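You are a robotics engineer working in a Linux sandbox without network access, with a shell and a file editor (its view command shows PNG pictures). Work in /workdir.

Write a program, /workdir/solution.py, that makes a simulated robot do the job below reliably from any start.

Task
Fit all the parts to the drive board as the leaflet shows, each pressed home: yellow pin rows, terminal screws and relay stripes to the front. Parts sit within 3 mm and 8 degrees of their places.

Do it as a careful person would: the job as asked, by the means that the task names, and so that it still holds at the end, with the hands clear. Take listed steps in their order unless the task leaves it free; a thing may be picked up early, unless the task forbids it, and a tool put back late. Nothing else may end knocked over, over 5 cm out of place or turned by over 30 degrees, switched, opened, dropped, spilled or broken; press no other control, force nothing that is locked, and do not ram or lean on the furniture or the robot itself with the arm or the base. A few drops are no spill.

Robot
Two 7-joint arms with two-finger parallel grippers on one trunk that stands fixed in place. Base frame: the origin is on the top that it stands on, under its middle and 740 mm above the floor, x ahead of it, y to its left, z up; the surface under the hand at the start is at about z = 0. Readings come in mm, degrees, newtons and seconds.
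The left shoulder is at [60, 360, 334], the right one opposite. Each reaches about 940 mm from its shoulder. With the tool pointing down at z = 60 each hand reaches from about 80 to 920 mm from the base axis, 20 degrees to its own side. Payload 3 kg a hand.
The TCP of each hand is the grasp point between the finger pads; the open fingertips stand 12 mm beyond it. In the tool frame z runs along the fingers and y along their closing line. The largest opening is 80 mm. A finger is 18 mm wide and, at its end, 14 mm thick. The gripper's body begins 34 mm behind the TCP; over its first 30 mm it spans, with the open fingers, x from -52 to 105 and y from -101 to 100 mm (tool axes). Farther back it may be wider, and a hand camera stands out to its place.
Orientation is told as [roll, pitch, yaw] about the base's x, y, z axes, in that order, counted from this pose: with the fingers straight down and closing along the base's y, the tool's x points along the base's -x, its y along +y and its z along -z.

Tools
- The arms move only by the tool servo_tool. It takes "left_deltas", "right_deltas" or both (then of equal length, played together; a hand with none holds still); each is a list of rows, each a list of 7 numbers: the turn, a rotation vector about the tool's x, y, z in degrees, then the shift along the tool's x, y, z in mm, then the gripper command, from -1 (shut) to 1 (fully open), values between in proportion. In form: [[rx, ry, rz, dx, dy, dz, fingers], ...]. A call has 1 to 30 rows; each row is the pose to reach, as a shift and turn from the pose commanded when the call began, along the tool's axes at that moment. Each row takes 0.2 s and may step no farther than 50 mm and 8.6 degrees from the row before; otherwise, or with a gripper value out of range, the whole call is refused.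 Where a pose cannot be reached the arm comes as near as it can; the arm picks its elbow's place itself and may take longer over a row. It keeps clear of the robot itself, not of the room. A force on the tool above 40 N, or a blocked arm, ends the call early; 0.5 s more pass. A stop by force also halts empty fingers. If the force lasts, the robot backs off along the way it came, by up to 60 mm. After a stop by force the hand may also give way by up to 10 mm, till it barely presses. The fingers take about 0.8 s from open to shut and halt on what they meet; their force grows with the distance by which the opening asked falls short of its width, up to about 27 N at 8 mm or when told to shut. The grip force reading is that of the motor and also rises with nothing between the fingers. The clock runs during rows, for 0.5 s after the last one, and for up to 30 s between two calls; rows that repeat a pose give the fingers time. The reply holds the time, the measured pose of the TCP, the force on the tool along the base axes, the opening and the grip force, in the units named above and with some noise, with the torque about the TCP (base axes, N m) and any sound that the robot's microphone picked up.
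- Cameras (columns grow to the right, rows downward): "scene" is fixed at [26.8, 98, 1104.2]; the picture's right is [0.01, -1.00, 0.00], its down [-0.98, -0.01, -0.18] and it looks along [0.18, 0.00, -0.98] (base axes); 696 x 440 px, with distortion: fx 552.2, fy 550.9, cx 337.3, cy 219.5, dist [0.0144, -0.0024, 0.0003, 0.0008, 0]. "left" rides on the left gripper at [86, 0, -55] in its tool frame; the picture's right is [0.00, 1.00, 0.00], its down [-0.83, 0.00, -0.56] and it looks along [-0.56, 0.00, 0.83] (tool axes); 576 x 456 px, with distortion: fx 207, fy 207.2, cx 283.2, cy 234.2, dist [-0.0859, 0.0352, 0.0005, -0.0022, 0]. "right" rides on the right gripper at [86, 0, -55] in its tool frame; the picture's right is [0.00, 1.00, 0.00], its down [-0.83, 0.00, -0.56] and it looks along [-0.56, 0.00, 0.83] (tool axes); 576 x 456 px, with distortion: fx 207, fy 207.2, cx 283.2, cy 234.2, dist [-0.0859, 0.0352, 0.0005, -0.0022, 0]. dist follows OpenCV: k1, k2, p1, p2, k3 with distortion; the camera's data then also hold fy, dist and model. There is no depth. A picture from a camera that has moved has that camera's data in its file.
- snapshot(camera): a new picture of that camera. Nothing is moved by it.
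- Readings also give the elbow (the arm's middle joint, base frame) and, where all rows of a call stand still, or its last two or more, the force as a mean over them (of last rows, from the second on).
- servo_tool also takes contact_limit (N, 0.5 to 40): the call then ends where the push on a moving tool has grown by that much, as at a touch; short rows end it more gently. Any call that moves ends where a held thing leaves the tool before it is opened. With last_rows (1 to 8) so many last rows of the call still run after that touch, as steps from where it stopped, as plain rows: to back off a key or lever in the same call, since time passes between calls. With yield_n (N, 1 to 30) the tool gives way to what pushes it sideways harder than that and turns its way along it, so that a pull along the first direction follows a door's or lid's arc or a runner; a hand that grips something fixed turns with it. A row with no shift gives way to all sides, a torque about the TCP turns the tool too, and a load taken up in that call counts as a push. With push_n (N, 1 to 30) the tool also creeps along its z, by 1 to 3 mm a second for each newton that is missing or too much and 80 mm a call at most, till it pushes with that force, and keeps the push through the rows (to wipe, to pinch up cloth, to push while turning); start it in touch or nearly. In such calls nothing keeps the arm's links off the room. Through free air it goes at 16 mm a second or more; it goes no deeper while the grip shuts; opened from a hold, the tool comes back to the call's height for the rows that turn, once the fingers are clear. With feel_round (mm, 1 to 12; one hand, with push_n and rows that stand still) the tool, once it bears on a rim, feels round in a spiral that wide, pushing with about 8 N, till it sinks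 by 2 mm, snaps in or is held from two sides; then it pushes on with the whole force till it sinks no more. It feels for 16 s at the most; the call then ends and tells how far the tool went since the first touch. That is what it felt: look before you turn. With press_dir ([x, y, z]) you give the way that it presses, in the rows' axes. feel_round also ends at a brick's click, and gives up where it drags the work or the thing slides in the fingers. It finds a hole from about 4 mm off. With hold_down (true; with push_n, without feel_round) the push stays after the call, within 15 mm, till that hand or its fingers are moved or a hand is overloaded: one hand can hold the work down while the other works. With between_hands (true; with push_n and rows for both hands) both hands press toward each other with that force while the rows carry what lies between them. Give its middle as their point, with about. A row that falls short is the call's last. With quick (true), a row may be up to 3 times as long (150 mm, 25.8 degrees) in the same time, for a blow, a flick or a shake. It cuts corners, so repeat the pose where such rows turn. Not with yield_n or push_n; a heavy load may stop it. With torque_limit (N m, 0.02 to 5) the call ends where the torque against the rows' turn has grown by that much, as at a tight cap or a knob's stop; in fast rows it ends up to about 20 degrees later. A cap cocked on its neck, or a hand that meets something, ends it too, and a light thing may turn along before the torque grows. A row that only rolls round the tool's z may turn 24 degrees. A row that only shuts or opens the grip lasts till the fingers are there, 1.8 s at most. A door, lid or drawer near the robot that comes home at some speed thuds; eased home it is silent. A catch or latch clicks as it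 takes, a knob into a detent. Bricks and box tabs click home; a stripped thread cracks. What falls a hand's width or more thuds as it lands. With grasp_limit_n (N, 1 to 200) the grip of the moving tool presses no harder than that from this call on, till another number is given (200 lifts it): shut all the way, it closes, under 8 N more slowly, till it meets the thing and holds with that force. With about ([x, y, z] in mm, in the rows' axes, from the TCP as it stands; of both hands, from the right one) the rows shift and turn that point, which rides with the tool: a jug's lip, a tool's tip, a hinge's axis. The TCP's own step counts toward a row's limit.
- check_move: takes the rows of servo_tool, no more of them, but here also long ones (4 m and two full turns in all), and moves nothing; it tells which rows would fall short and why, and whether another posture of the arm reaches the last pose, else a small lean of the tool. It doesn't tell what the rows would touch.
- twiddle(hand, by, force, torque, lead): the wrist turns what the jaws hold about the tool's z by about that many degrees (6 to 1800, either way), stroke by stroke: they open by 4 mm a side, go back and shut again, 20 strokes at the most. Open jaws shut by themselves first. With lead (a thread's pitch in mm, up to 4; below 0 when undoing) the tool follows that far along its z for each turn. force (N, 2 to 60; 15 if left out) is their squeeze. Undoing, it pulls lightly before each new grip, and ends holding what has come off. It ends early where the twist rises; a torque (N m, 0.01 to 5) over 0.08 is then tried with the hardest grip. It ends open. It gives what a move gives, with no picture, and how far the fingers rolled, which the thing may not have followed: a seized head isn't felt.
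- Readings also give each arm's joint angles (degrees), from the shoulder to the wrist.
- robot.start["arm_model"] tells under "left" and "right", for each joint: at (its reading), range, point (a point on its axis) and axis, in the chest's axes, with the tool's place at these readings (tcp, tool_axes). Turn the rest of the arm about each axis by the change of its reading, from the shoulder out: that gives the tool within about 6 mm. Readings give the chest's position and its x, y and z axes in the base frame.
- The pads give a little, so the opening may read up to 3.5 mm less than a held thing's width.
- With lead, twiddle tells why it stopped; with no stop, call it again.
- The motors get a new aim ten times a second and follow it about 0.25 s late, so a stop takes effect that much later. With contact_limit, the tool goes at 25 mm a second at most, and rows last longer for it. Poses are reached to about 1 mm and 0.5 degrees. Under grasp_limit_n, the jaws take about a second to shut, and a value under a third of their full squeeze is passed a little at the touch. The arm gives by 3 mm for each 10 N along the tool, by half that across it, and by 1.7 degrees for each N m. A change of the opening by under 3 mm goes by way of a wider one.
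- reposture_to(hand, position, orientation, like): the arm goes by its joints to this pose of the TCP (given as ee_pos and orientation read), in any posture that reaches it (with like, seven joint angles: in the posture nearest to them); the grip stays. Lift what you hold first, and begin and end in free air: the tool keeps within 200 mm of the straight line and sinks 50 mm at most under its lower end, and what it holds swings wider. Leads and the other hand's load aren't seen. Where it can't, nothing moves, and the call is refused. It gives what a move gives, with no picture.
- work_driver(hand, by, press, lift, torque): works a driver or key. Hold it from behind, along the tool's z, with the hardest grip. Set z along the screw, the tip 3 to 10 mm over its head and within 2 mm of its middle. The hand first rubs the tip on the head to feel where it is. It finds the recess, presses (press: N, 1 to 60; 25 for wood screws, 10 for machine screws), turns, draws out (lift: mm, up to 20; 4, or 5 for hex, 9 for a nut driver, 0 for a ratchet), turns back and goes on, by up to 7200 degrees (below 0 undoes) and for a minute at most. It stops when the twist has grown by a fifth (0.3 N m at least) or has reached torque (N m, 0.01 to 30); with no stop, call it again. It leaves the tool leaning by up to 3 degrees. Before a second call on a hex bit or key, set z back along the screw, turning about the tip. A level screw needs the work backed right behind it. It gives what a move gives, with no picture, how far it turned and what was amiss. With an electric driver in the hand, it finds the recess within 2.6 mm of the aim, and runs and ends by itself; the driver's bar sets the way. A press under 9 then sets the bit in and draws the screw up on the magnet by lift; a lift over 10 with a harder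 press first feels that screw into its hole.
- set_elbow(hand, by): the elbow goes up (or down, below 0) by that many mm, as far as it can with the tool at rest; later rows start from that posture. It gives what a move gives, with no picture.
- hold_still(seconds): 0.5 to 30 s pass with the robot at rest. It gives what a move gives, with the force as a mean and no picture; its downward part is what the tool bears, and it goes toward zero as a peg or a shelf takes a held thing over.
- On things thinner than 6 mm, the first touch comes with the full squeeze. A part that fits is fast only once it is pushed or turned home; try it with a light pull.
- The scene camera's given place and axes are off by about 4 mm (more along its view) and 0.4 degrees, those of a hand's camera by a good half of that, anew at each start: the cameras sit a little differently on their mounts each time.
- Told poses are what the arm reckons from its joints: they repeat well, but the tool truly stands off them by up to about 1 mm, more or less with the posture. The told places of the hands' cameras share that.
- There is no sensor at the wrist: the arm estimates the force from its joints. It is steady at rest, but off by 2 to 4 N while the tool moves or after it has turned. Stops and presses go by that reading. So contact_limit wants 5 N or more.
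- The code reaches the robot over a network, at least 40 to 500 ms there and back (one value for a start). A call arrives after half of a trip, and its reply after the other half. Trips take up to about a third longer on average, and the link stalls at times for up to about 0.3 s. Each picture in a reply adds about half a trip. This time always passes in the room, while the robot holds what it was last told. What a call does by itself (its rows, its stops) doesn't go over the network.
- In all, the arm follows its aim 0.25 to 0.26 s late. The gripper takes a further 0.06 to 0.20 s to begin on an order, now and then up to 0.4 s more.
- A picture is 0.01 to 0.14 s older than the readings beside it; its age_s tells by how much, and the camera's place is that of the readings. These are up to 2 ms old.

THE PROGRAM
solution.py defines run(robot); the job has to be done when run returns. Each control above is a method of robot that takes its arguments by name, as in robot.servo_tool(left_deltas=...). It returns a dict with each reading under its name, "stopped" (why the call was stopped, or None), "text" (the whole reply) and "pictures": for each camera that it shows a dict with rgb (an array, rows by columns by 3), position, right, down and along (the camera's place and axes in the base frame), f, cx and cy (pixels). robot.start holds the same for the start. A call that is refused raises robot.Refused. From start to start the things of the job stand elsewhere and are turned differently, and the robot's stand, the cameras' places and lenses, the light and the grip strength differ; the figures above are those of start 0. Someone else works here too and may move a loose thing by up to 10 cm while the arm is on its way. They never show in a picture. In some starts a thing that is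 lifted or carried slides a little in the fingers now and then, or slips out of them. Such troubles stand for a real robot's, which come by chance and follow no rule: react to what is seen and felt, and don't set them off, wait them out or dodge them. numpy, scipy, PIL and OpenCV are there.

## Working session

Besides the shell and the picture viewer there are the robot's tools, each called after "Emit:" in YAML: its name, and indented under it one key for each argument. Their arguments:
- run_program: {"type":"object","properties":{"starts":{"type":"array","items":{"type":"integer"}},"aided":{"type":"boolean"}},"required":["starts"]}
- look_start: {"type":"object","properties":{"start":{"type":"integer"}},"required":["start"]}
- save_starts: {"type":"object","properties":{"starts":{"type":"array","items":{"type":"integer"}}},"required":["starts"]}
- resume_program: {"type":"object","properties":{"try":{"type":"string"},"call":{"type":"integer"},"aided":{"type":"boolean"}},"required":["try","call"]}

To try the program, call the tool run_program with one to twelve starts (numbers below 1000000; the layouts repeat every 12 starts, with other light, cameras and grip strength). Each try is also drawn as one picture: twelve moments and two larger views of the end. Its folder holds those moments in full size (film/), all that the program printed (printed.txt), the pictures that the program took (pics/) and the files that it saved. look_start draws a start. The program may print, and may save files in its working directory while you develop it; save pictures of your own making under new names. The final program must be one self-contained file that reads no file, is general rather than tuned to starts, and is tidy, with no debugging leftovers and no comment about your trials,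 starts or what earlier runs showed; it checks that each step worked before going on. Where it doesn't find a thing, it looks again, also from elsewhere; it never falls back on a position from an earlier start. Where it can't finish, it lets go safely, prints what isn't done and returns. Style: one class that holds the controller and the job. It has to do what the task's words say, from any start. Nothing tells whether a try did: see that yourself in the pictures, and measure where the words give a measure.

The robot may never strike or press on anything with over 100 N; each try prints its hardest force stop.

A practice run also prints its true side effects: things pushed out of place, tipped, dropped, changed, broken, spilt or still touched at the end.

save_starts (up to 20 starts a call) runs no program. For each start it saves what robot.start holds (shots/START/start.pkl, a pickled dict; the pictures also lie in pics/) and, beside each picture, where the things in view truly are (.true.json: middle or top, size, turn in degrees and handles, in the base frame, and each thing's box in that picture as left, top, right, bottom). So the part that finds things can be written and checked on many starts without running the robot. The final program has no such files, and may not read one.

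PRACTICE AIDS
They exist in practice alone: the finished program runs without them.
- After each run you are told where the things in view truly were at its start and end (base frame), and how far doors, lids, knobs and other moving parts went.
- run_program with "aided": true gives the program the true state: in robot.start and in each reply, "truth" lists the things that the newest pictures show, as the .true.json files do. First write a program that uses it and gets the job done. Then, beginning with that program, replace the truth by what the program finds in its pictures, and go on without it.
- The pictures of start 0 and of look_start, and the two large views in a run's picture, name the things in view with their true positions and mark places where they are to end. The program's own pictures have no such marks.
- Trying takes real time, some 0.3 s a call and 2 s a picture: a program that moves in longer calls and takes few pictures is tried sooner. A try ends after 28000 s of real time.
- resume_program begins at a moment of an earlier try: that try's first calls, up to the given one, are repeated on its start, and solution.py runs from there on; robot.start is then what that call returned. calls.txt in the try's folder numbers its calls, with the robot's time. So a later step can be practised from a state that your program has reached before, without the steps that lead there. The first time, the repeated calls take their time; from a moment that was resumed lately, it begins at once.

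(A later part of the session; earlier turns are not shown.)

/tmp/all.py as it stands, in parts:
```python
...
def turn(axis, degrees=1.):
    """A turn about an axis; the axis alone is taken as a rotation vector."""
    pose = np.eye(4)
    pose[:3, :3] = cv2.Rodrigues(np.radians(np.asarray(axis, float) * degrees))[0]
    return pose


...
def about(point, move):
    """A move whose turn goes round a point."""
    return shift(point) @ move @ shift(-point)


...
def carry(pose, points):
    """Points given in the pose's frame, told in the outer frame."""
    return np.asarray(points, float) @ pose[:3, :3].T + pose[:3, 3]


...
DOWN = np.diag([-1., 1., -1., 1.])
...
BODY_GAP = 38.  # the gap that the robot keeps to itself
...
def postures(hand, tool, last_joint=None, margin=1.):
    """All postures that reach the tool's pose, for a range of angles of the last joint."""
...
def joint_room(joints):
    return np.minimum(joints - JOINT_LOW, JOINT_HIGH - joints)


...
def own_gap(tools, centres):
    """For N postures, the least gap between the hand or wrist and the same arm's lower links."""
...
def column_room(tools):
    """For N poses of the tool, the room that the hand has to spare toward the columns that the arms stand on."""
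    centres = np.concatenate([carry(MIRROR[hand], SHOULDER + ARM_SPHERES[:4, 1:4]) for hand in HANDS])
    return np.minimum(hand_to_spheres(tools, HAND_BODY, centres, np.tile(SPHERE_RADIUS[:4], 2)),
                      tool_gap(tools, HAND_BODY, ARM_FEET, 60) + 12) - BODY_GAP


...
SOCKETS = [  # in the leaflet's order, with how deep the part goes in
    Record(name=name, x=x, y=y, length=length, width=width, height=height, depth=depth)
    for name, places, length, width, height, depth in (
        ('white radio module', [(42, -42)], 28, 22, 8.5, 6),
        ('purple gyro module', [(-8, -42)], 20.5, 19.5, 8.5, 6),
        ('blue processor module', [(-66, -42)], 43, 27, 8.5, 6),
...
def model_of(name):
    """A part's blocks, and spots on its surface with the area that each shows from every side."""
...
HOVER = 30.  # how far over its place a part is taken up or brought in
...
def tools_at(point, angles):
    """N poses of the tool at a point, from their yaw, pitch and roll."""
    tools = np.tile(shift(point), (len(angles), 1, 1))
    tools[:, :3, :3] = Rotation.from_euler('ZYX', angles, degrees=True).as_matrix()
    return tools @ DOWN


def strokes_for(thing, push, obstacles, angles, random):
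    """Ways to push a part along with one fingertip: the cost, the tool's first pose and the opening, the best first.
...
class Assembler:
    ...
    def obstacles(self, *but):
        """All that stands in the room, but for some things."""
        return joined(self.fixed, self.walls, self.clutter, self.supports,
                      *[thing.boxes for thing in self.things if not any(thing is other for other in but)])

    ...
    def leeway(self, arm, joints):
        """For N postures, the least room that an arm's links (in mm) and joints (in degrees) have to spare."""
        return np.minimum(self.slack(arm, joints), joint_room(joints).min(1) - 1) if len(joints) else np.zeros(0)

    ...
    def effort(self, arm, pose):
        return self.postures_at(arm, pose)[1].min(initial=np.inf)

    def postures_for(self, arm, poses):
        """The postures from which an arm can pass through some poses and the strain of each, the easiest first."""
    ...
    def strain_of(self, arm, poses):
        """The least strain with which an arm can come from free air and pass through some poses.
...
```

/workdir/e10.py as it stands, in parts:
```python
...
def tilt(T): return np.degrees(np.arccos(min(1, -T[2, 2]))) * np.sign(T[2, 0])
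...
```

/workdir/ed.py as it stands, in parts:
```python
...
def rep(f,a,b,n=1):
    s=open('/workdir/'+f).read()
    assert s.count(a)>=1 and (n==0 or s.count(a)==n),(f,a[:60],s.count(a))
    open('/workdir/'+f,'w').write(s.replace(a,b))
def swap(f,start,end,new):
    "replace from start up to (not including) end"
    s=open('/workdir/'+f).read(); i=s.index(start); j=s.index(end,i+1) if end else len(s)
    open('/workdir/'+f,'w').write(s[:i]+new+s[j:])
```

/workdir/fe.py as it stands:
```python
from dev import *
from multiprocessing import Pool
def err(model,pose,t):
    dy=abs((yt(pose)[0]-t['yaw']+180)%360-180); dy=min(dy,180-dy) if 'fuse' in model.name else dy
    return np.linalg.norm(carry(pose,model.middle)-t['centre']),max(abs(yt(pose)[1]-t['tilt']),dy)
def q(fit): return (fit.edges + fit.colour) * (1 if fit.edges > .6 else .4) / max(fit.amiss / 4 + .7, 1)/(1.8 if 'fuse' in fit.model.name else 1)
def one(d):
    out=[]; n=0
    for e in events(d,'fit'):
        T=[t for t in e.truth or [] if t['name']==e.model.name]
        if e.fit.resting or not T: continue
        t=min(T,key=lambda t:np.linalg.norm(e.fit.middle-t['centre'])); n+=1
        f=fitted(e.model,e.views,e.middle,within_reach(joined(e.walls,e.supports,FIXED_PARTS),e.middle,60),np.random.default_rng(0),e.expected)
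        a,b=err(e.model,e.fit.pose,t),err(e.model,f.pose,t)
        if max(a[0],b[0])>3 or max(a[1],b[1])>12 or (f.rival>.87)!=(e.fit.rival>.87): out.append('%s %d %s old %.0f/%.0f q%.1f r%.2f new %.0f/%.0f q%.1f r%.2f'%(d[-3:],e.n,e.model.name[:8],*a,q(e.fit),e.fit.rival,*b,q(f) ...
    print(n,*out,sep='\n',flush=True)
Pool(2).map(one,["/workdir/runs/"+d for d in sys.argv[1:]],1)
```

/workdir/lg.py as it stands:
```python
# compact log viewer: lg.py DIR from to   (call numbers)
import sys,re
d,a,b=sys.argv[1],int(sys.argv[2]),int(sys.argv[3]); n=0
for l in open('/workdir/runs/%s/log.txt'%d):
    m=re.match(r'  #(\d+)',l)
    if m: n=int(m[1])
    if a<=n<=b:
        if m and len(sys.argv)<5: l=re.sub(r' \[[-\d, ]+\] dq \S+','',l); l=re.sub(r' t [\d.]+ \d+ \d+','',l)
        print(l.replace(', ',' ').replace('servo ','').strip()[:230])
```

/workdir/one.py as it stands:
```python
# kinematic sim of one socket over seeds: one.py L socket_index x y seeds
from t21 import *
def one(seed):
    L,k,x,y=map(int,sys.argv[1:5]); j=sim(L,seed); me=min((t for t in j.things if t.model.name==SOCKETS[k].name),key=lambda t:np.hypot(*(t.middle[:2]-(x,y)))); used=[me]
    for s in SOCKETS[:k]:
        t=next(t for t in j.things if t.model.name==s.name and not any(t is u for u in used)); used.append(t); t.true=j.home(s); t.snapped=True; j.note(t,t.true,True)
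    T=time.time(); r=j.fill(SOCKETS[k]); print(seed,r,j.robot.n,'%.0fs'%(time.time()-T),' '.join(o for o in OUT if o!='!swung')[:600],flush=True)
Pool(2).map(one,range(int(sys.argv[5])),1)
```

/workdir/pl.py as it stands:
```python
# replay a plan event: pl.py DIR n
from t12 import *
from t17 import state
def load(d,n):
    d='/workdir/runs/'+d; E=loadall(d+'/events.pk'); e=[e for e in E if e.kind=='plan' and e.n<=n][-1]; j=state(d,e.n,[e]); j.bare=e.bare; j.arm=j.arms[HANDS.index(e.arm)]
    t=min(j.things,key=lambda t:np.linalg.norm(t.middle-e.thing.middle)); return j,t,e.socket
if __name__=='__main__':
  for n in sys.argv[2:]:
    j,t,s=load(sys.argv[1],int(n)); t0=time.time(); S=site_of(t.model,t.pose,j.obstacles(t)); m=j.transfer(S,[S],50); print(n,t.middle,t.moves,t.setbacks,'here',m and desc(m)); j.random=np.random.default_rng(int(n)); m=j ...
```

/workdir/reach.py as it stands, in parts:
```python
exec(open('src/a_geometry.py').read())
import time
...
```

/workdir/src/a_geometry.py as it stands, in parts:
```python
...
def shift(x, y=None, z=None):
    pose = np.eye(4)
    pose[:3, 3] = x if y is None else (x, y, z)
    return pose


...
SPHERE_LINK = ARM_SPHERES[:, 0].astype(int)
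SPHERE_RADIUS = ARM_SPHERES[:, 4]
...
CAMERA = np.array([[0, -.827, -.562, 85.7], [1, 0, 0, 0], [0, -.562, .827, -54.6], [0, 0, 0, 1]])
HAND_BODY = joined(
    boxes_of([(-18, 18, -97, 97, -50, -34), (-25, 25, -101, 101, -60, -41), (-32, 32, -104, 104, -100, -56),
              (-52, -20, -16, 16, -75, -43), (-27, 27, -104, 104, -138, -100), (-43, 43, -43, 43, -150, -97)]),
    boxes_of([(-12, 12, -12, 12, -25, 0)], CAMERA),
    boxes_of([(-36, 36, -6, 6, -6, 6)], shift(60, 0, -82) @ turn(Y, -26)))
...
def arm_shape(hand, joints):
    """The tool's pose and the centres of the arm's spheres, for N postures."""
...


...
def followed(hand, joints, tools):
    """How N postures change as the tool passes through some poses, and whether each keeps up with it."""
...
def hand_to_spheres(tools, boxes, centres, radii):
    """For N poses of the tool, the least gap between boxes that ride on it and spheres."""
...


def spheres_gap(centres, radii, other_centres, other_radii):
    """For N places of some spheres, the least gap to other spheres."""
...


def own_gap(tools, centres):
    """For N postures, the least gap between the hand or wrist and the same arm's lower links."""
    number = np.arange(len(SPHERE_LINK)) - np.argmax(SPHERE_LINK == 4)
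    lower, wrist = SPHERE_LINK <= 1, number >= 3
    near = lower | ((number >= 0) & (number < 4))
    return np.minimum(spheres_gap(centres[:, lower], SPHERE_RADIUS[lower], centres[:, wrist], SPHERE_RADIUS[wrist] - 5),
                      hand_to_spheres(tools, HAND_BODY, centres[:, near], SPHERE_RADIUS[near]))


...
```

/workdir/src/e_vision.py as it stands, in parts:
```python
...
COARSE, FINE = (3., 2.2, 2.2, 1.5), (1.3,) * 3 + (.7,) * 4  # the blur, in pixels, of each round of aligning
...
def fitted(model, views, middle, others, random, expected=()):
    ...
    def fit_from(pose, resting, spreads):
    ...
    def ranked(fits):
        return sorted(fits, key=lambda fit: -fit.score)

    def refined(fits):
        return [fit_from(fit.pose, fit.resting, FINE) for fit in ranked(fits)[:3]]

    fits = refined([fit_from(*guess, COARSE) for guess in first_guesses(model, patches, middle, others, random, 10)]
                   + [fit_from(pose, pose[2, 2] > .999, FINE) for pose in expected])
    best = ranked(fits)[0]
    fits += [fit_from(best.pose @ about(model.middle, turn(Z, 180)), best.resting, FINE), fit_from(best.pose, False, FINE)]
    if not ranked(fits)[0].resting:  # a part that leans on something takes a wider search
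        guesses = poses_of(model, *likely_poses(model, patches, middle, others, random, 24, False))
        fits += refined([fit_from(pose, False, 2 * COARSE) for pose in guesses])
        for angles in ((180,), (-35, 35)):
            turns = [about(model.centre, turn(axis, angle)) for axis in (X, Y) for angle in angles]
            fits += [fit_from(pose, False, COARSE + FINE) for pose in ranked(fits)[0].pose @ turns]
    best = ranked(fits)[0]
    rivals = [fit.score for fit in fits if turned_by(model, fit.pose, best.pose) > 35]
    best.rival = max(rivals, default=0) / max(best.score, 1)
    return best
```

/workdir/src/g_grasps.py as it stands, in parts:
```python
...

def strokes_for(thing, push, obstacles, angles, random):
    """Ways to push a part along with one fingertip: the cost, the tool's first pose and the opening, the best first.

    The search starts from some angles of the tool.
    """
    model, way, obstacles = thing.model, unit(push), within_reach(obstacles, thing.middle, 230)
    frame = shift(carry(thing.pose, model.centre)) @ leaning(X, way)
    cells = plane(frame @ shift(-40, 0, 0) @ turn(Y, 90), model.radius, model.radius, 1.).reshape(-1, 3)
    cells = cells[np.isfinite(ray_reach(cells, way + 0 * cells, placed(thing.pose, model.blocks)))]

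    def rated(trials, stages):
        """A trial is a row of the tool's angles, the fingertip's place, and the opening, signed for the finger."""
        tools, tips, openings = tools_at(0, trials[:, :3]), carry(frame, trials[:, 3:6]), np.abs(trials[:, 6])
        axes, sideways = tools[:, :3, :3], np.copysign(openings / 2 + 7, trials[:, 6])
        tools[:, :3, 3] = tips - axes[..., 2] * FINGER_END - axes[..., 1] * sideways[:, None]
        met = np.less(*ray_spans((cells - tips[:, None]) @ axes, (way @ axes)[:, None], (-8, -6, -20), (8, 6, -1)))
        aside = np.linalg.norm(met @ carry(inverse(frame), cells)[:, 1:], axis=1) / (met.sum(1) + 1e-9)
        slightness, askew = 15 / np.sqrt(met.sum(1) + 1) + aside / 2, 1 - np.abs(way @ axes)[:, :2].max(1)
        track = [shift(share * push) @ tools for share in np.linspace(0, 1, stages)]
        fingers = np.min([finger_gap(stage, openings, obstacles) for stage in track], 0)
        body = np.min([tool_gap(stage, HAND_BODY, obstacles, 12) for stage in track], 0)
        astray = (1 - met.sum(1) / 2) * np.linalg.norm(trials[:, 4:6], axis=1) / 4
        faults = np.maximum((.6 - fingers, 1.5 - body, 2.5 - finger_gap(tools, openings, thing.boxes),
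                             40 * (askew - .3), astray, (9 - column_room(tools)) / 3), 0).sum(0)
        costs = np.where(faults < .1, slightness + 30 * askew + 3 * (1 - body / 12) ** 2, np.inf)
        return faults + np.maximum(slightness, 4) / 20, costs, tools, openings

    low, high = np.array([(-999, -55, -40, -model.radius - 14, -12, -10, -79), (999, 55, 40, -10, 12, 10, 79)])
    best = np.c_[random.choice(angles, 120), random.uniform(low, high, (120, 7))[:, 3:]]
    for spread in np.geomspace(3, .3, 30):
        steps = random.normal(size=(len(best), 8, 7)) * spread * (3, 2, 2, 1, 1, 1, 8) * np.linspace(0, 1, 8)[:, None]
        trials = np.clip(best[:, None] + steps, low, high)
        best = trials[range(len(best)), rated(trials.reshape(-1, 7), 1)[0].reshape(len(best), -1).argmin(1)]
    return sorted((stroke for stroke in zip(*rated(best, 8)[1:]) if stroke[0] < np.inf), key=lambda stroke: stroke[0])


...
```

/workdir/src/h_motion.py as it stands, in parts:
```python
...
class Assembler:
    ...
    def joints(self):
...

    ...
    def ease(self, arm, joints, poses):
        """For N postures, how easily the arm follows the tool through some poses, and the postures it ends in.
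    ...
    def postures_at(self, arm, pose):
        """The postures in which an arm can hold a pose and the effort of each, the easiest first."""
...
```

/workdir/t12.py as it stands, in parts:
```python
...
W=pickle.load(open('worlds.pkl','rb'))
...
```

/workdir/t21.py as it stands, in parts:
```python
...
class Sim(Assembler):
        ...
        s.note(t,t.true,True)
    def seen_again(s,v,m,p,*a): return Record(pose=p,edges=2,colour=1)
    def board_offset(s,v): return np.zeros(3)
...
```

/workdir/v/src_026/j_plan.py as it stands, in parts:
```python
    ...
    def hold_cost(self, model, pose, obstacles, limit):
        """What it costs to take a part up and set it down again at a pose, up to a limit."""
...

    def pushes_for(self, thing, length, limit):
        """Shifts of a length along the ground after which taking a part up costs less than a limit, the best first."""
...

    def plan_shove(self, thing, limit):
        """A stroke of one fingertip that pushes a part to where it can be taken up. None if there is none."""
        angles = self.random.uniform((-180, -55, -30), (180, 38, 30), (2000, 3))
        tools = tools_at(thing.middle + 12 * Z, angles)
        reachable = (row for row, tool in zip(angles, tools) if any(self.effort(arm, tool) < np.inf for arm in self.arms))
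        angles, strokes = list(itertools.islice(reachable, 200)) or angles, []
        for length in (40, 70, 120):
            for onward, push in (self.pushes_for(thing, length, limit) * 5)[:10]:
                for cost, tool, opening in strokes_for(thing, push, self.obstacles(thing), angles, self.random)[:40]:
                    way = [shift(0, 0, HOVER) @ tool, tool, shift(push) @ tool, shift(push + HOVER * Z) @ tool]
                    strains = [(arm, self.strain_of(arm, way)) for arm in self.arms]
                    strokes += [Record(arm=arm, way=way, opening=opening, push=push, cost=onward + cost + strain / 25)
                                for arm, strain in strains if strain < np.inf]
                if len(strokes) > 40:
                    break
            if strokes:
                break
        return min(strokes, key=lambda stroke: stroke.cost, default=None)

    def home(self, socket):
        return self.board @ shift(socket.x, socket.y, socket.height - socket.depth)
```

```bash
cd /workdir && cat > b.py <<'EOF'
from ed import *
f='src/e_vision.py'
swap(f,"        for angles in ((180,), (-35, 35)):","    best = ranked(fits)[0]\n    rivals",'''        flips = [about(model.centre, turn(axis, 180)) for axis in (X, Y)]
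        tips = [about(model.centre * (1, 1, .7) + side * model.radius * np.cross(axis, Z), turn(axis, 35))
                for axis in (X, Y, -X, -Y) for side in (-.35, .35)]
        for turns in (flips, tips):
            fits += refined([fit_from(pose, False, 2 * COARSE) for pose in ranked(fits)[0].pose @ turns])
''')
EOF
python3 b.py; time python3 fe.py 026_start162 026_start164 022_start140 025_start150
```

```text
8
162 222 white ra old 109/125 q0.0 r0.00 new 108/176 q0.5 r0.03
162 485 red driv old 8/179 q0.6 r0.82 new 13/179 q0.7 r0.70
162 489 red driv old 7/180 q0.7 r0.30 new 1/1 q1.6 r0.47
162 601 red driv old 13/179 q0.7 r0.86 new 5/32 q0.9 r0.92
162 613 red driv old 7/179 q0.6 r0.94 new 1/1 q1.7 r0.48
162 716 red driv old 13/179 q0.6 r0.82 new 1/1 q1.7 r0.40
162 720 red driv old 2/40 q1.1 r0.73 new 1/6 q1.5 r0.48
13
164 437 red driv old 3/7 q2.0 r0.67 new 3/4 q1.9 r0.57
164 473 red driv old 10/2 q1.5 r0.77 new 3/4 q2.5 r0.61
164 498 red driv old 3/6 q1.8 r0.63 new 3/2 q1.8 r0.60
164 544 red driv old 3/3 q1.2 r0.98 new 7/3 q1.8 r0.69
164 576 red driv old 3/1 q2.2 r0.67 new 3/4 q2.4 r0.64
5
150 489 red driv old 2/33 q1.1 r0.71 new 1/1 q1.9 r0.37
150 950 green te old 24/159 q2.3 r1.00 new 14/14 q3.8 r0.82
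10
140 517 red driv old 6/15 q1.2 r0.86 new 1/0 q3.0 r0.81
140 521 red driv old 5/11 q1.6 r0.70 new 1/0 q3.0 r0.83
140 531 red driv old 4/30 q1.1 r0.74 new 0/2 q2.9 r0.55
140 561 red driv old 6/13 q2.1 r0.95 new 7/2 q2.3 r0.93
140 565 red driv old 12/4 q2.2 r0.93 new 10/2 q2.4 r0.84
140 789 blue bla old 85/60 q0.0 r0.00 new 78/74 q0.0 r0.00
real	2m20.511s
user	4m20.482s
sys	0m6.791s
```

```bash
cd /workdir && time python3 fe.py $(ls runs | grep "^02[56]" | grep -v "162\|164\|150") | grep -v "^[0-9]*$" | awk '{split($(NF-1),a,"q"); split($(NF-5),b,"q"); if (a[2]>0.5||b[2]>0.5) print}'
```

```text
146 756 yellow b old 105/13 q0.6 r0.00 new 105/15 q0.6 r0.00
146 760 yellow b old 108/12 q0.6 r0.00 new 108/15 q0.6 r0.00
151 800 orange t old 1/1 q3.1 r0.85 new 1/1 q3.1 r0.95
151 977 green te old 1/1 q2.7 r0.95 new 1/1 q2.7 r0.85
153 474 red driv old 1/150 q2.0 r0.63 new 1/152 q2.0 r0.63
real	2m55.989s
user	5m23.407s
sys	0m3.625s
```

```bash
cd /workdir && python3 - <<'EOF'
from t12 import *
for L in (5,11): print([(n,carry(p,model_of(n).middle).round()) for n,p in W[L].parts if 'module' in n and 'driver' not in n])
print([s.name for s in SOCKETS][:3])
EOF
timeout 500 python3 one.py 5 1 132 468 4
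```

```text
[('blue processor module', array([350., 458.,  21.])), ('purple gyro module', array([132., 468.,   5.])), ('white radio module', array([198., 277.,   6.]))]
[('blue processor module', array([180., 213.,   6.])), ('white radio module', array([145., 521.,   6.])), ('purple gyro module', array([139., 478.,   6.]))]
['white radio module', 'purple gyro module', 'blue processor module']
multiprocessing.pool.RemoteTraceback: 
"""
Traceback (most recent call last):
  File "/workdir/one.py", line 7, in one
    T=time.time(); r=j.fill(SOCKETS[k]); print(seed,r,j.robot.n,'%.0fs'%(time.time()-T),' '.join(o for o in OUT if o!='!swung')[:600],flush=True)
                     ~~~~~~^^^^^^^^^^^^
  File "/workdir/t21.py", line 50, in fill
    try: r=super().fill(k)
           ~~~~~~~~~~~~^^^
  File "/tmp/all.py", line 2354, in fill
    if self.advance(thing, socket):
       ~~~~~~~~~~~~^^^^^^^^^^^^^^^
  File "/tmp/all.py", line 2326, in advance
    self.move_on(thing, socket)
    ~~~~~~~~~~~~^^^^^^^^^^^^^^^
  File "/tmp/all.py", line 2309, in move_on
    self.pick(thing, move)
    ~~~~~~~~~^^^^^^^^^^^^^
  File "/workdir/t21.py", line 34, in pick
    s.move=p; OUT.append('| '+desc(p)); s.cost+=p.cost+25*bool(p.start.skew or p.start.grasps.weakness[p.index]>4.5); super().pick(t,p)
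                                                                                                                      ~~~~~~~~~~~~^^^^^
  File "/tmp/all.py", line 2188, in pick
    self.check_hold(self.snapshot(), least=3)
    ~~~~~~~~~~~~~~~^^^^^^^^^^^^^^^^^^^^^^^^^^
  File "/tmp/all.py", line 2206, in check_hold
    fits = [fit_from(tool @ held.pose, 1.25)]
            ~~~~~~~~^^^^^^^^^^^^^^^^^^^^^^^^
  File "/tmp/all.py", line 2203, in fit_from
    fit.score *= weight / (1 + (fit.moved / 4) ** 2)
    ^^^^^^^^^
AttributeError: 'types.SimpleNamespace' object has no attribute 'score'
"""

The above exception was the direct cause of the following exception:

Traceback (most recent call last):
  File "/workdir/one.py", line 8, in <module>
    Pool(2).map(one,range(int(sys.argv[5])),1)
    ~~~~~~~~~~~^^^^^^^^^^^^^^^^^^^^^^^^^^^^^^^
AttributeError: 'types.SimpleNamespace' object has no attribute 'score'
```

```bash
cd /workdir && sed -i 's/Record(pose=p,edges=2,colour=1)/Record(pose=p,edges=2,colour=1,score=1)/' t21.py && cat > b.py <<'EOF'
from ed import *
f='src/a_geometry.py'
rep(f,"""    return np.minimum(spheres_gap(centres[:, lower], SPHERE_RADIUS[lower], centres[:, wrist], SPHERE_RADIUS[wrist] - 5),
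                      hand_to_spheres(tools, HAND_BODY, centres[:, near], SPHERE_RADIUS[near]))
""","""    camera = (tools @ CAMERA)[:, None, :3, 3], np.array([24])
    return np.min([spheres_gap(centres[:, lower], SPHERE_RADIUS[lower], centres[:, wrist], SPHERE_RADIUS[wrist] - 5),
                   spheres_gap(centres[:, lower], SPHERE_RADIUS[lower], *camera),
                   hand_to_spheres(tools, HAND_BODY, centres[:, near], SPHERE_RADIUS[near])], 0)
""")
EOF
cat > a.py <<'EOF'
from dev import *
bad,good,G=pickle.load(open('v/self.pk','rb')); low=SPHERE_LINK<=1
q=np.array([b[3] for b in bad if b[3][3]>166 and abs(b[3][6])<30]); g=good[G[:,1]<90]
def gap(q,p):
    T,C=arm_shape('right',q); return spheres_gap(C[:,low],SPHERE_RADIUS[low],(T@shift(*p))[:,None,:3,3],np.array([0]))
R=[]
for p in itertools.product(range(40,140,10),(0,),range(-120,-10,10)):
    b=gap(q,p); a=gap(g,p); R.append(((a<b.max()+1).sum(),p,b.round()))
for r in sorted(R,key=lambda r:r[0])[:6]: print(r)
EOF
python3 a.py; timeout 500 python3 one.py 5 1 132 468 4
```

```text
(66, (60, 0, -20), array([48., 49., 45., 48., 44., 46.]))
(67, (70, 0, -20), array([42., 45., 41., 45., 41., 43.]))
(67, (120, 0, -20), array([17., 26., 16., 26., 19., 21.]))
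(69, (60, 0, -40), array([63., 63., 61., 63., 61., 63.]))
(69, (100, 0, -20), array([30., 31., 26., 34., 27., 29.]))
(69, (110, 0, -20), array([23., 28., 21., 30., 22., 24.]))
0 True 81 65s | SHOVE l [28. 28.  0.] c45.9 o79 t-48 | l y c12.4 w1.7 [0 0.0 s247]>[0 0.4 s106]
1 True 91 68s | SHOVE l [28. 28.  0.] c42.7 o79 t-51 | l y c12.5 w1.7 [0 0.0 s248]>[0 0.4 s106]
2 True 123 105s | SHOVE l [10. 39.  0.] c33.9 o76 t-52 | SHOVE l [ 0. 40.  0.] c20.6 o4 t48 | l x c25.7 w4.2 [55 3.4 s123]>[55 3.4 s19] @[264   8  14] t0 | r y c4.1 w1.7 [-5 0.0 s11]>[-5 0.4 s14]
3 True 169 141s | SHOVE l [10. 39.  0.] c35.7 o78 t-52 | SHOVE l [ 0. 40.  0.] c20.3 o22 t48 | l x c27.8 w4.1 [55 3.7 s123]>[55 3.9 s145] @[152 200   0] t0 !t arm finds no way there(pick<pick) | l x c31.5 w4.2 [55 3.5 s273]>[55 4.1 s8] @[264 504  14] t0 | l y c8.1 w1.7 [-0 0.0 s97]>[-0 0.4 s107]
```

```bash
cd /workdir && cat > a.py <<'EOF'
from pl import *
def one(a):
    d,n,pushes=a
    j,t,s=load(d,n); t0=time.time(); j.random=np.random.default_rng(n); O=j.obstacles(t); arm=j.arms[0]; out=[]
    angles = j.random.uniform((-180, -55, -30), (180, 38, 30), (2000, 3))
    tools = tools_at(t.middle + 12 * Z, angles)
    R=[row for row, tool in zip(angles, tools) if j.effort(arm, tool) < np.inf]
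    for push in pushes:
        push=np.array([*push,0.]); S=strokes_for(t,push,O,R,j.random); out.append(str(push))
        for cost,tool,o in S[:12]:
            way = [shift(0, 0, HOVER) @ tool, tool, shift(push) @ tool, shift(push + HOVER * Z) @ tool]; r=[]
            for P in way[:2]:
                q=postures('left',P)
                if len(q):
                    l=j.leeway(arm,q); k=l.argmax(); T,C=arm_shape('left',q[k]); r.append('n%d l%.0f own%.0f jr%.0f(%d)'%(len(q),l[k],own_gap(T,C)[0]-BODY_GAP,joint_room(q[k]).min(),joint_room(q[k]).argmin()+1))
                else: r.append('noIK')
            out.append('  c%.1f o%.0f %s %s col%.0f %s s%.0f'%(cost,o,tool[:3,3].round(),Rotation.from_matrix((tool@DOWN)[:3,:3]).as_euler('ZYX',degrees=True).round(),column_room(tool[None])[0],r,j.strain_of(arm,way)))
    print('\n'.join(out),flush=True)
Pool(2).map(one,[('026_start161',322,[(35,-20)]),('026_start161',198,[(40,0),(68,-18)])])
EOF
python3 a.py
```

```text
[ 35. -20.   0.]
  c10.3 o78 [ 99. 486.  30.] [-120.  -39.  -17.] col9 ['n14 l-59 own-59 jr1(4)', 'n30 l1 own9 jr2(7)'] sinf
  c11.5 o79 [ 98. 480.  35.] [-112.  -42.  -21.] col10 ['n29 l-7 own13 jr2(7)', 'n52 l-7 own10 jr2(7)'] sinf
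  c11.5 o74 [105. 487.  33.] [-121.  -39.  -22.] col11 ['n20 l0 own7 jr1(4)', 'n39 l2 own11 jr3(4)'] sinf
  c12.9 o36 [114. 477.  24.] [-117.  -36.  -16.] col9 ['n9 l-68 own-68 jr4(4)', 'n26 l1 own9 jr2(4)'] sinf
  c15.3 o76 [107. 489.  31.] [-127.  -35.  -16.] col9 ['n7 l-75 own-75 jr3(4)', 'n13 l-53 own-53 jr5(2)'] sinf
[40.  0.  0.]
  c5.5 o52 [146. 469.  16.] [-102.  -32.   -0.] col10 ['n1 l-80 own-80 jr1(4)', 'n32 l-13 own10 jr1(4)'] sinf
  c7.5 o37 [140. 476.  17.] [-97. -28.  -4.] col9 ['n21 l-63 own12 jr1(6)', 'n42 l-58 own10 jr2(6)'] sinf
  c7.6 o28 [135. 473.  17.] [-103.  -34.   -2.] col10 ['n3 l-72 own-72 jr3(4)', 'n23 l-21 own10 jr2(4)'] sinf
  c7.9 o52 [142. 469.  25.] [-112.  -37.   18.] col10 ['n5 l-66 own-66 jr4(4)', 'n12 l-45 own-45 jr6(4)'] sinf
  c8.3 o2 [107. 486.  18.] [-96. -30. -11.] col9 ['n2 l-78 own-78 jr2(4)', 'n33 l-19 own9 jr2(4)'] sinf
  c8.4 o44 [ 81. 489.  21.] [-99. -34. -10.] col10 ['n3 l-77 own-77 jr3(4)', 'n11 l-32 own10 jr1(4)'] sinf
  c8.4 o67 [ 73. 488.  27.] [-101.  -38.  -13.] col9 ['n7 l-60 own-60 jr2(2)', 'n18 l-38 own9 jr2(7)'] sinf
  c8.8 o79 [ 67. 490.  27.] [-108.  -39.  -10.] col9 ['n7 l-58 own-58 jr4(2)', 'n18 l-40 own9 jr1(4)'] sinf
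  c8.9 o21 [ 95. 484.  18.] [-104.  -35.   -2.] col9 ['n4 l-73 own-73 jr3(4)', 'n15 l-46 own-46 jr2(2)'] sinf
  c8.9 o34 [135. 466.  22.] [-100.  -37.   -2.] col9 ['n7 l-28 own3 jr1(4)', 'n19 l-28 own9 jr2(7)'] sinf
  c9.0 o23 [ 94. 484.  21.] [-99. -35. -15.] col9 ['n5 l-64 own-64 jr4(4)', 'n20 l-24 own9 jr2(7)'] sinf
  c9.0 o38 [130. 477.  16.] [-107.  -32.    0.] col10 ['n2 l-78 own-78 jr2(4)', 'n29 l-59 own-59 jr4(4)'] sinf
[ 68. -18.   0.]
  c4.6 o64 [ 73. 496.  21.] [-113.  -33.   -4.] col10 ['n2 l-81 own-81 jr2(4)', 'n22 l-53 own-53 jr1(1)'] sinf
  c4.8 o79 [ 69. 496.  28.] [-107.  -35.  -11.] col10 ['n3 l-78 own-78 jr3(4)', 'n9 l-61 own-61 jr1(4)'] sinf
  c5.1 o52 [ 82. 494.  24.] [-106.  -32.  -13.] col10 ['n2 l-82 own-82 jr2(4)', 'n19 l-57 own-57 jr4(4)'] sinf
  c5.7 o40 [ 89. 492.  21.] [-103.  -33.  -12.] col12 ['n3 l-78 own-78 jr3(4)', 'n15 l-25 own12 jr1(4)'] sinf
  c6.0 o50 [ 82. 492.  25.] [-110.  -36.  -10.] col11 ['n5 l-67 own-67 jr4(4)', 'n14 l-43 own-43 jr1(4)'] sinf
  c6.2 o18 [ 92. 486.  18.] [-112.  -35.    1.] col9 ['n4 l-72 own-72 jr3(4)', 'n12 l-47 own-47 jr5(2)'] sinf
  c6.3 o28 [ 91. 483.  20.] [-109.  -37.    0.] col9 ['n5 l-66 own-66 jr4(4)', 'n13 l-47 own-47 jr1(4)'] sinf
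  c6.4 o22 [ 94. 488.  18.] [-115.  -35.   -1.] col10 ['n4 l-70 own-70 jr4(4)', 'n14 l-49 own-49 jr1(4)'] sinf
  c6.5 o50 [ 83. 486.  29.] [-94. -35. -19.] col9 ['n10 l-30 own8 jr2(4)', 'n25 l-30 own9 jr2(7)'] sinf
  c6.5 o13 [ 99. 483.  23.] [-100.  -35.  -16.] col10 ['n7 l-21 own6 jr1(4)', 'n25 l-21 own10 jr2(7)'] sinf
  c6.8 o49 [ 82. 491.  25.] [-112.  -37.  -15.] col9 ['n6 l-63 own-63 jr5(4)', 'n21 l-16 own9 jr2(4)'] sinf
  c6.8 o79 [152. 467.  29.] [-117.  -30.   17.] col9 ['noIK', 'n20 l-66 own-66 jr3(4)'] sinf
```

```bash
cd /workdir && cp v/src_026/a_geometry.py v/src_026/h_motion.py src/ && cat > b.py <<'EOF'
from ed import *
f='src/g_grasps.py'
swap(f,"def strokes_for(","    model, way, obstacles =",'''def strokes_for(thing, push, obstacles, starts, follow, random):
    """Ways to push a part along with one fingertip: the cost, the tool's first pose and the opening, the best first.

    The search starts from some rows of the tool's angles and the arm's joints. It lets the joints follow the tool
    by a function that also tells the arm's ease.
    """
''')
rep(f,'''"""A trial is a row of the tool's angles, the fingertip's place, and the opening, signed for the finger."""''','''"""A trial is a row of the tool's angles, the tip's place, the opening signed for the finger, and the joints."""''')
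rep(f,"""        astray = (1""","""        trials[:, 7:], ease = follow(trials[:, 7:], np.array([tools, shift(0, 0, HOVER) @ tools]))
        astray = (1""")
rep(f,"(9 - column_room(tools)) / 3","(3 - ease) / 3")
swap(f,"    best = np.c_[random.choice(angles, 120)","    return sorted((stroke for","""    starts = random.choice(starts, 80)
    best = np.c_[starts[:, :3], random.uniform(low, high, (80, 7))[:, 3:], starts[:, 3:]]
    scales = np.outer(np.linspace(0, 1, 8), (3, 2, 2, 1, 1, 1, 8) + 7 * (2,))
    for spread in np.geomspace(3, .3, 36):
        trials = best[:, None] + random.normal(size=(len(best), *scales.shape)) * spread * scales
        trials[..., :7] = np.clip(trials[..., :7], low, high)
        best = trials[range(len(best)), rated(trials.reshape(-1, 14), 1)[0].reshape(len(best), -1).argmin(1)]
""")
f='src/j_plan.py'
swap(f,"    def plan_shove(","    def home(",'''    def follow(self, arm, joints, tools):
        """Brings N postures each to a pose of its own, and tells how easily they hold that and some further ones."""
        track, keeps_up = followed(arm.name, joints, tools)
        return track[:, 0], self.leeway(arm, track.reshape(-1, 7)).reshape(len(joints), -1).min(1) - 10 * ~keeps_up

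    def plan_shove(self, thing, limit):
        """A stroke of one fingertip that pushes a part to where it can be taken up. None if there is none."""
        angles, obstacles = self.random.uniform((-180, -55, -30), (180, 38, 30), (2000, 3)), self.obstacles(thing)
        starts = ((arm, np.r_[row, joints]) for row, tool in zip(angles, tools_at(thing.middle + 12 * Z, angles))
                  for arm in self.arms for joints in self.postures_at(arm, tool)[0][:1])
        starts, strokes = list(itertools.islice(starts, 200)), []

        def strokes_by(arm, onward, push):
            rows, follow = [row for other, row in starts if other is arm], functools.partial(self.follow, arm)
            for cost, tool, opening in strokes_for(thing, push, obstacles, rows, follow, self.random)[:20] if rows else ():
                way = [shift(0, 0, HOVER) @ tool, tool, shift(push) @ tool, shift(push + HOVER * Z) @ tool]
                yield Record(arm=arm, way=way, opening=opening, push=push, cost=onward + cost + self.strain_of(arm, way) / 25)

        for length in (40, 70, 120):
            for (onward, push), arm in itertools.product((self.pushes_for(thing, length, limit) * 5)[:10], self.arms):
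                strokes += [stroke for stroke in strokes_by(arm, onward, push) if stroke.cost < np.inf]
                if len(strokes) > 40:
                    break
            if any(stroke.cost < 30 + length / 8 for stroke in strokes):
                break
        return min(strokes, key=lambda stroke: stroke.cost, default=None)

''')
EOF
python3 b.py; cat > sv.py <<'EOF'
from pl import *
def one(a):
    d,n=a.split(':'); n=int(n)
    j,t,s=load(d,n); t0=time.time(); j.random=np.random.default_rng(n); h=j.hold_cost(t.model,t.pose,j.obstacles(t),47)
    k=j.plan_shove(t,h-2)
    print(a,t.model.name[:8],t.middle.round(),'h%.0f'%h,k and '%s %s c%.1f o%.0f t%.0f s%.0f'%(k.arm.name,k.push.round(),k.cost,k.opening,tilt(k.way[1]),j.strain_of(k.arm,k.way)),'%.0fs'%(time.time()-t0),flush=True)
Pool(2).map(one,sys.argv[1:],1)
EOF
timeout 560 python3 sv.py 026_start161:198 026_start161:323 026_start167:212 026_start167:239 026_start164:443 026_start162:832
```

```text
026_start161:198 purple g [132. 468.   5.] h47 left [40.  0.  0.] c29.0 o39 t52 s111 79s
026_start167:212 purple g [139. 478.   6.] h47 left [ 20. -35.   0.] c22.7 o78 t50 s118 76s
026_start161:323 purple g [146. 436.   5.] h47 None 197s
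026_start164:443 red driv [382. 743.   0.] h47 left [-120.    0.    0.] c44.6 o79 t-30 s27 28s
026_start167:239 purple g [152. 447.   5.] h12 left [-20.  35.   0.] c21.1 o35 t50 s68 71s
026_start162:832 yellow b [410. 336.   6.] h7 right [ 10. -39.   0.] c10.2 o38 t-2 s13 50s
```

```bash
cd /workdir && cat > a.py <<'EOF'
from pl import *
def one(a):
    d,n,pushes=a
    j,t,s=load(d,n); t0=time.time(); j.random=np.random.default_rng(n); O=j.obstacles(t); out=[]
    angles = j.random.uniform((-180, -55, -30), (180, 55, 30), (2000, 3))
    tools = tools_at(t.middle + 12 * Z, angles)@[shift(0,y,0) for y in j.random.uniform(-46,46,2000)]
    for arm in j.arms:
      R=[np.r_[row,q] for row, tool in zip(angles, tools) for q in j.postures_at(arm, tool)[0][:1]]; out.append('%s %d'%(arm.name,len(R)))
      for push in pushes if R else ():
        push=np.array([*push,0.]); S=strokes_for(t,push,O,R,functools.partial(j.follow,arm),j.random); out.append('%s %d %.0fs'%(push,len(S),time.time()-t0))
        for cost,tool,o in S[:5]:
            way = [shift(0, 0, HOVER) @ tool, tool, shift(push) @ tool, shift(push + HOVER * Z) @ tool]; r=[]
            for P in way:
                q=postures(arm.name,P); r.append(round(j.leeway(arm,q).max(initial=-99)))
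            out.append('  c%.1f o%.0f %s %s %s pf%d s%.0f'%(cost,o,tool[:3,3].round(),Rotation.from_matrix((tool@DOWN)[:3,:3]).as_euler('ZYX',degrees=True).round(),r,len(j.postures_for(arm,way)[1]),j.strain_of(arm,way)))
    print('\n'.join(out),flush=True)
Pool(2).map(one,[('026_start161',323,[(35,-20),(28,-28),(40,0),(20,35)]),('026_start161',198,[(40,0),(68,-18),(49,-49)])])
EOF
python3 a.py
```

```text
left 37
[40.  0.  0.] 8 8s
  c15.1 o63 [129. 438.  37.] [ -1.  45. -35.] [6, 7, 7, 7] pf10 s105
  c15.4 o5 [120. 459.  26.] [  5.  44. -24.] [6, 4, 8, 8] pf10 s127
  c15.9 o44 [127. 442.  33.] [  1.  45. -31.] [5, 6, 11, 11] pf12 s115
  c17.1 o54 [130. 439.  36.] [  0.  45. -34.] [6, 6, 6, 6] pf11 s106
  c18.0 o35 [125. 463.  27.] [  5.  45. -25.] [3, 3, 3, 3] pf9 s105
[ 68. -18.   0.] 3 12s
  c15.2 o54 [127. 449.  34.] [ -5.  45. -33.] [10, 5, 19, 17] pf9 s103
  c15.4 o28 [101. 489.  22.] [30. 45. -0.] [5, 3, 15, 12] pf6 s140
  c15.5 o79 [135. 437.  44.] [ -5.  44. -39.] [4, 4, 20, 18] pf12 s93
[ 49. -49.   0.] 1 16s
  c8.3 o53 [128. 458.  30.] [ -0.  45. -29.] [4, 4, 7, 6] pf7 s100
right 0
left 51
[ 35. -20.   0.] 2 8s
  c11.9 o37 [118. 474.  21.] [20. 54. -3.] [11, 4, 15, 14] pf9 s99
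  c14.1 o38 [117. 468.  19.] [ 15.  52. -11.] [10, 4, 10, 11] pf8 s97
[ 28. -28.   0.] 4 11s
  c6.5 o53 [111. 484.  21.] [33. 54.  4.] [4, 4, 6, 6] pf10 s103
  c7.5 o19 [126. 474.  19.] [38. 52. 11.] [5, 3, 5, 6] pf9 s115
  c8.3 o41 [124. 485.  21.] [38. 49. 16.] [6, 4, 3, 4] pf11 s119
  c8.3 o46 [121. 487.  17.] [21. 50. -5.] [10, 10, 10, 12] pf9 s74
[40.  0.  0.] 1 15s
  c25.7 o2 [135. 443.  27.] [  4.  45. -28.] [3, 4, 15, 15] pf10 s116
[20. 35.  0.] 1 19s
  c18.5 o67 [133. 456.  23.] [16. 55.  1.] [3, 3, 17, 15] pf11 s118
right 0
```

```bash
cd /workdir && cat > b.py <<'EOF'
from ed import *
f='src/a_geometry.py'
rep(f,"""    return np.minimum(spheres_gap(centres[:, lower], SPHERE_RADIUS[lower], centres[:, wrist], SPHERE_RADIUS[wrist] - 5),
                      hand_to_spheres(tools, HAND_BODY, centres[:, near], SPHERE_RADIUS[near]))
""","""    camera = (tools @ (70, 0, -20, 1))[:, None, :3]  # the robot keeps more room before the lens
    outer = np.concatenate([centres[:, wrist], camera], 1), np.r_[SPHERE_RADIUS[wrist] - 5, 8]
    return np.minimum(spheres_gap(centres[:, lower], SPHERE_RADIUS[lower], *outer),
                      hand_to_spheres(tools, HAND_BODY, centres[:, near], SPHERE_RADIUS[near]))
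""")
f='src/g_grasps.py'
rep(f,"""        best = trials[range(len(best)), rated(trials.reshape(-1, 14), 1)[0].reshape(len(best), -1).argmin(1)]
""","""        ratings = rated(trials.reshape(-1, 14), 1)[0].reshape(len(best), -1)
        kept = np.argsort(ratings.min(1))[np.r_[:len(best) - 4, random.integers(len(best) // 2, size=4)]]
        best = trials[kept, ratings[kept].argmin(1)]
""")
rep(f,"np.geomspace(3, .3, 36)","np.geomspace(3, .3, 50)")
rep(f,"(3 - ease) / 3","(2.5 - ease) / 4")
rep(f,"faults + np.maximum(slightness, 4) / 20,","faults + np.maximum(slightness, 4) / 20 + askew,")
f='src/j_plan.py'
rep(f,"""        starts = ((arm, np.r_[row, joints]) for row, tool in zip(angles, tools_at(thing.middle + 12 * Z, angles))
""","""        tools = tools_at(thing.middle + 12 * Z, angles) @ [shift(0, y, 0) for y in self.random.uniform(-46, 46, 2000)]
        starts = ((arm, np.r_[row, joints]) for row, tool in zip(angles, tools)
""")
rep(f,"(180, 38, 30)","(180, 50, 30)")
EOF
python3 b.py; python3 a.py
```

```text
left 26
[40.  0.  0.] 80 14s
  c15.3 o13 [120. 462.  25.] [  2.  45. -27.] [5, 3, 5, 5] pf9 s110
  c15.3 o11 [120. 463.  25.] [  2.  45. -26.] [6, 3, 6, 6] pf9 s109
  c15.4 o12 [120. 463.  25.] [  1.  45. -26.] [5, 3, 8, 8] pf9 s110
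  c15.4 o14 [120. 461.  26.] [  1.  45. -27.] [5, 3, 9, 9] pf8 s109
  c15.4 o14 [121. 461.  26.] [  0.  45. -27.] [5, 3, 10, 10] pf8 s110
[ 68. -18.   0.] 0 22s
[ 49. -49.   0.] 24 29s
  c4.5 o46 [100. 511.  26.] [-137.  -14.  -13.] [6, 3, -9, -7] pf0 sinf
  c4.5 o46 [100. 511.  26.] [-137.  -14.  -13.] [6, 3, -9, -7] pf0 sinf
  c4.5 o46 [100. 511.  26.] [-137.  -14.  -13.] [7, 3, -9, -7] pf0 sinf
  c4.5 o45 [ 99. 510.  25.] [-135.  -14.  -13.] [6, 3, -9, -7] pf0 sinf
  c4.6 o43 [100. 511.  25.] [-137.  -15.  -13.] [7, 4, -9, -7] pf0 sinf
right 0
left 43
[ 35. -20.   0.] 0 13s
[ 28. -28.   0.] 66 21s
  c4.5 o55 [113. 488.  19.] [33. 47.  1.] [3, 3, -12, -11] pf0 sinf
  c4.6 o63 [111. 492.  18.] [36. 45.  4.] [2, 2, -12, -11] pf0 sinf
  c4.6 o65 [111. 493.  18.] [36. 45.  4.] [3, 3, -12, -11] pf0 sinf
  c4.6 o65 [111. 493.  18.] [36. 45.  4.] [3, 3, -12, -11] pf0 sinf
  c4.6 o64 [111. 492.  18.] [36. 45.  5.] [3, 3, -12, -11] pf0 sinf
[40.  0.  0.] 0 28s
[20. 35.  0.] 0 35s
right 0
```

```bash
cd /workdir && cat > b.py <<'EOF'
from ed import *
f='src/g_grasps.py'
rep(f,"np.array([tools, shift(0, 0, HOVER) @ tools]))","np.array([shift(0, 0, HOVER) @ tools, tools, shift(40 * way) @ tools]))")
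rep(f,"""        kept = np.argsort(ratings.min(1))[np.r_[:len(best) - 4, random.integers(len(best) // 2, size=4)]]
""","""        kept = np.argsort(ratings.min(1))[:max(len(best) * 15 // 16, 16)]
""")
rep(f,"random.choice(starts, 80)","random.choice(starts, 120)")
rep(f,"(80, 7)","(120, 7)")
rep(f,"np.geomspace(3, .3, 50)","np.geomspace(3, .3, 80)")
EOF
python3 b.py; sed -i 's/S\[:5\]/S[:12:3]/' a.py; python3 a.py
```

```text
left 26
[40.  0.  0.] 5 13s
  c15.7 o1 [115. 469.  22.] [  4.  45. -24.] [3, 3, 3, 3] pf11 s110
  c17.8 o14 [122. 462.  28.] [ -1.  44. -29.] [5, 4, 5, 5] pf10 s111
[ 68. -18.   0.] 3 19s
  c16.4 o43 [126. 459.  31.] [ -2.  42. -31.] [3, 3, 18, 17] pf10 s109
[ 49. -49.   0.] 4 25s
  c5.9 o66 [ 98. 520.  31.] [-137.  -21.  -21.] [5, 5, 2, 3] pf3 s230
  c9.7 o15 [116. 505.  22.] [-134.  -22.  -22.] [5, 6, 6, 2] pf4 s246
right 0
left 43
[ 35. -20.   0.] 2 13s
  c10.3 o69 [111. 495.  16.] [31. 47.  2.] [3, 3, 3, 5] pf9 s127
[ 28. -28.   0.] 2 19s
  c8.0 o79 [114. 502.  17.] [27. 49.  2.] [3, 3, 4, 6] pf9 s104
[40.  0.  0.] 0 24s
[20. 35.  0.] 0 29s
right 0
```

```bash
cd /workdir && sed -i 's/follow, self.random)\[:20\] if rows/follow, self.random) if rows/' src/j_plan.py && timeout 570 python3 sv.py 026_start161:198 026_start161:323 026_start167:212 026_start164:443 026_start164:520 026_start162:832 026_start164:553 026_start167:239
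```

```text
026_start161:198 purple g [132. 468.   5.] h47 left [40.  0.  0.] c29.1 o8 t51 s109 80s
026_start161:323 purple g [146. 436.   5.] h47 left [ 0. 70.  0.] c24.0 o79 t52 s110 131s
026_start167:212 purple g [139. 478.   6.] h47 left [ 39. -10.   0.] c24.5 o63 t-20 s204 64s
026_start164:443 red driv [382. 743.   0.] h47 left [-120.    0.    0.] c43.7 o79 t-32 s27 29s
026_start164:520 red driv [283. 744.  -1.] h47 left [-40.   0.   0.] c42.7 o77 t53 s102 35s
026_start164:553 red driv [256. 743.  -2.] h47 None 9s
026_start162:832 yellow b [410. 336.   6.] h7 right [ 10. -39.   0.] c9.6 o30 t-2 s13 63s
026_start167:239 purple g [152. 447.   5.] h47 left [-10.  39.   0.] c15.2 o78 t51 s77 64s
```

```bash
cd /workdir && python3 lg.py 026_start167 263 272 | cut -c1-150; grep "#27[01] \|#26[89] " runs/026_start167/log.txt | cut -c1-120; timeout 570 python3 t21.py "[5,11]" 1 | cut -c1-420
```

```text
#263 l 2 [233.2 513.6 57.9] [8.8 4.8 7.5] F [0.7 1.5 2.2] w 0.0 31.9
FIT purple gyro module e2.0 c1.5 r0.69 a0 rest [151.4 447.8   5.6] [114.4   0. ] TRUE [152.0 448.0 5.0] 115.0 0
PLAN left x c21.8 w4.7 width 21.0 G [ 0.   0.9 20.7] [55 3.3 s64]>[55 3.4 s15] @[152  88   0] t0
#265 l 2 [242.1 498.0 94.1] [9.2 4.7 7.5] F [1.0 2.2 1.4] w 32.0 0.0
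#266 repos l 0 [318.0 482.8 81.9] [3.6 -8.2 9.3] F [-0.2 1.2 0.6] w 32.0 0.0
#267 repos l 0 [512.3 426.0 186.6] [-35.1 -23.1 20.0] F [-0.2 0.7 -0.4] w 32.0 0.0
#268 repos l 0 [430.8 334.7 260.7] [-48.3 25.0 5.5] F [1.2 3.2 2.0] w 32.0 0.0
#269 repos l 0 [309.6 347.1 120.2] [-30.2 45.0 6.2] F [0.9 1.8 1.8] w 32.0 0.0
#270 repos l 0 [190.3 424.8 89.2] [-0.2 54.9 24.5] F [0.6 0.9 3.2] w 32.0 0.1
#271 l 3 [150.4 447.5 50.9] [-0.3 55.1 24.4] F [0.7 0.9 4.3] w 32.0 0.1
AGAIN  d [ 0.2 -0.3  0.2] r [ 0.3 -0.  -0.2] e1.1 c1.1 [151.3 447.4   5.6] [114.8   0. ] TRUE [152.0 448.0 5.0] 115.0 0
  #268 repos l 0 [430.8, 334.7, 260.7] [-48.3, 25.0, 5.5] [42, -15, -57, 144, 34, 75, -14] dq 2.0 F [1.2, 3.2, 2.0] w 32
  #269 repos l 0 [309.6, 347.1, 120.2] [-30.2, 45.0, 6.2] [57, 14, -69, 153, 36, 78, -24] dq 2.0 F [0.9, 1.8, 1.8] w 32.
  #270 repos l 0 [190.3, 424.8, 89.2] [-0.2, 54.9, 24.5] [65, 40, -74, 161, 36, 78, -34] dq 3.0 F [0.6, 0.9, 3.2] w 32.0
  #271 servo l 3 [150.4, 447.5, 50.9] [-0.3, 55.1, 24.4] [52, 44, -62, 163, 41, 69, -41] dq 1.0 F [0.7, 0.9, 4.3] w 32.0
L5 purple gyr [132 468   5]  119c 127s | SHOVE l [10. 39.  0.] c32.6 o79 t-53 | SHOVE l [ 35. -20.   0.] c19.5 o56 t-12 | l y c11.1 w1.7 [-5 0.0 s180]>[-5 0.4 s131] !swung
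L5 blue proce [350 458  21]  61c 11s | l y c7.0 w1.6 [5 0.0 s77]>[5 0.4 s117] !swung
L5 red driver [447 417  11]  49c 7s | l y c5.9 w1.8 [-5 0.0 s14]>[-5 0.1 s129] !swung
L5 red driver [419 597  11]  47c 5s | l y c6.2 w2.1 [40 0.8 s24]>[40 0.9 s22] !swung
L5 yellow bla [153  82   2]  60c 6s | l x c14.8 w3.5 [41 2.1 s100]>[-45 1.4 s189] !swung
L5 blue blade [445 -49   2]  69c 8s | r x c15.8 w2.5 [-4 0.5 s9]>[-4 0.3 s30] @[218  -9  16] t86 !swung | r x c8.9 w3.4 [-31 1.4 s29]>[55 2.5 s42]
L5 red blade  [401  29   2]  58c 6s | r x c17.8 w4.0 [1 2.0 s10]>[1 0.1 s18] @[224 -25  16] t86 | r x c8.4 w3.2 [56 2.8 s15]>[-30 0.7 s12]
L5 orange ter [440  21  10]  30c 2s | r y c2.6 w1.3 [-0 0.1 s10]>[-0 0.1 s19] !swung
L5 calls 780 repost 187 slack 1 time 199
L11 white radi [145 521   6]  84c 14s | l y c14.6 w3.2 [-25 1.4 s181]>[-25 0.7 s131] !swung
L11 purple gyr [139 478   6]  114c 90s | SHOVE l [ 35. -20.   0.] c24.8 o9 t44 | l x c14.3 w2.8 [-10 0.1 s231]>[-10 0.6 s150] !t arm finds no way there(pick<pick) | l x c18.0 w2.3 [-15 0.1 s206]>[-15 0.1 s60] @[152  88   0] t0 !swung | r y c3.9 w1.7 [5 0.0 s14]>[5 0.4 s15]
L11 blue proce [180 213   6]  40c 6s | r y c3.2 w1.6 [-5 0.0 s27]>[-5 0.4 s27] !swung
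L11 red driver [442 586  11]  58c 15s | l x c9.4 w3.4 [-5 0.0 s9]>[-5 1.7 s99] !swung
L11 red driver [328 611  11]  139c 119s | l x c10.6 w1.6 [-20 0.2 s40]>[-20 0.2 s36] @[376 488  14] t0 !the left arm fell short(pick<pick) | l x c13.0 w1.6 [-15 0.7 s37]>[-15 0.3 s58] @[152  88   0] t0 | SHOVE l [40.  0.  0.] c7.0 o69 t-19 | l x c12.8 w1.6 [-20 0.2 s22]>[-20 0.2 s93] @[328 488  14] t0 | l y c5.2 w1.7 [25 0.3 s14]>[25 0.7 s57]
L11 blue blade [454 171   2]  88c 16s | DRAG r [456. 145.   2.] tw24 | r x c17.2 w2.1 [1 0.2 s11]>[1 0.2 s48] @[143  91   2] t86 | r x c9.2 w3.5 [41 2.5 s21]>[-45 1.6 s17]
L11 red blade  [455  11   2]  72c 8s | r x c15.5 w2.1 [-1 0.2 s9]>[-1 0.2 s15] @[147  80   2] t86 | r x c8.7 w4.3 [46 1.7 s19]>[-40 1.0 s23] !swung
L11 calls 913 repost 239 slack -2 time 293
```

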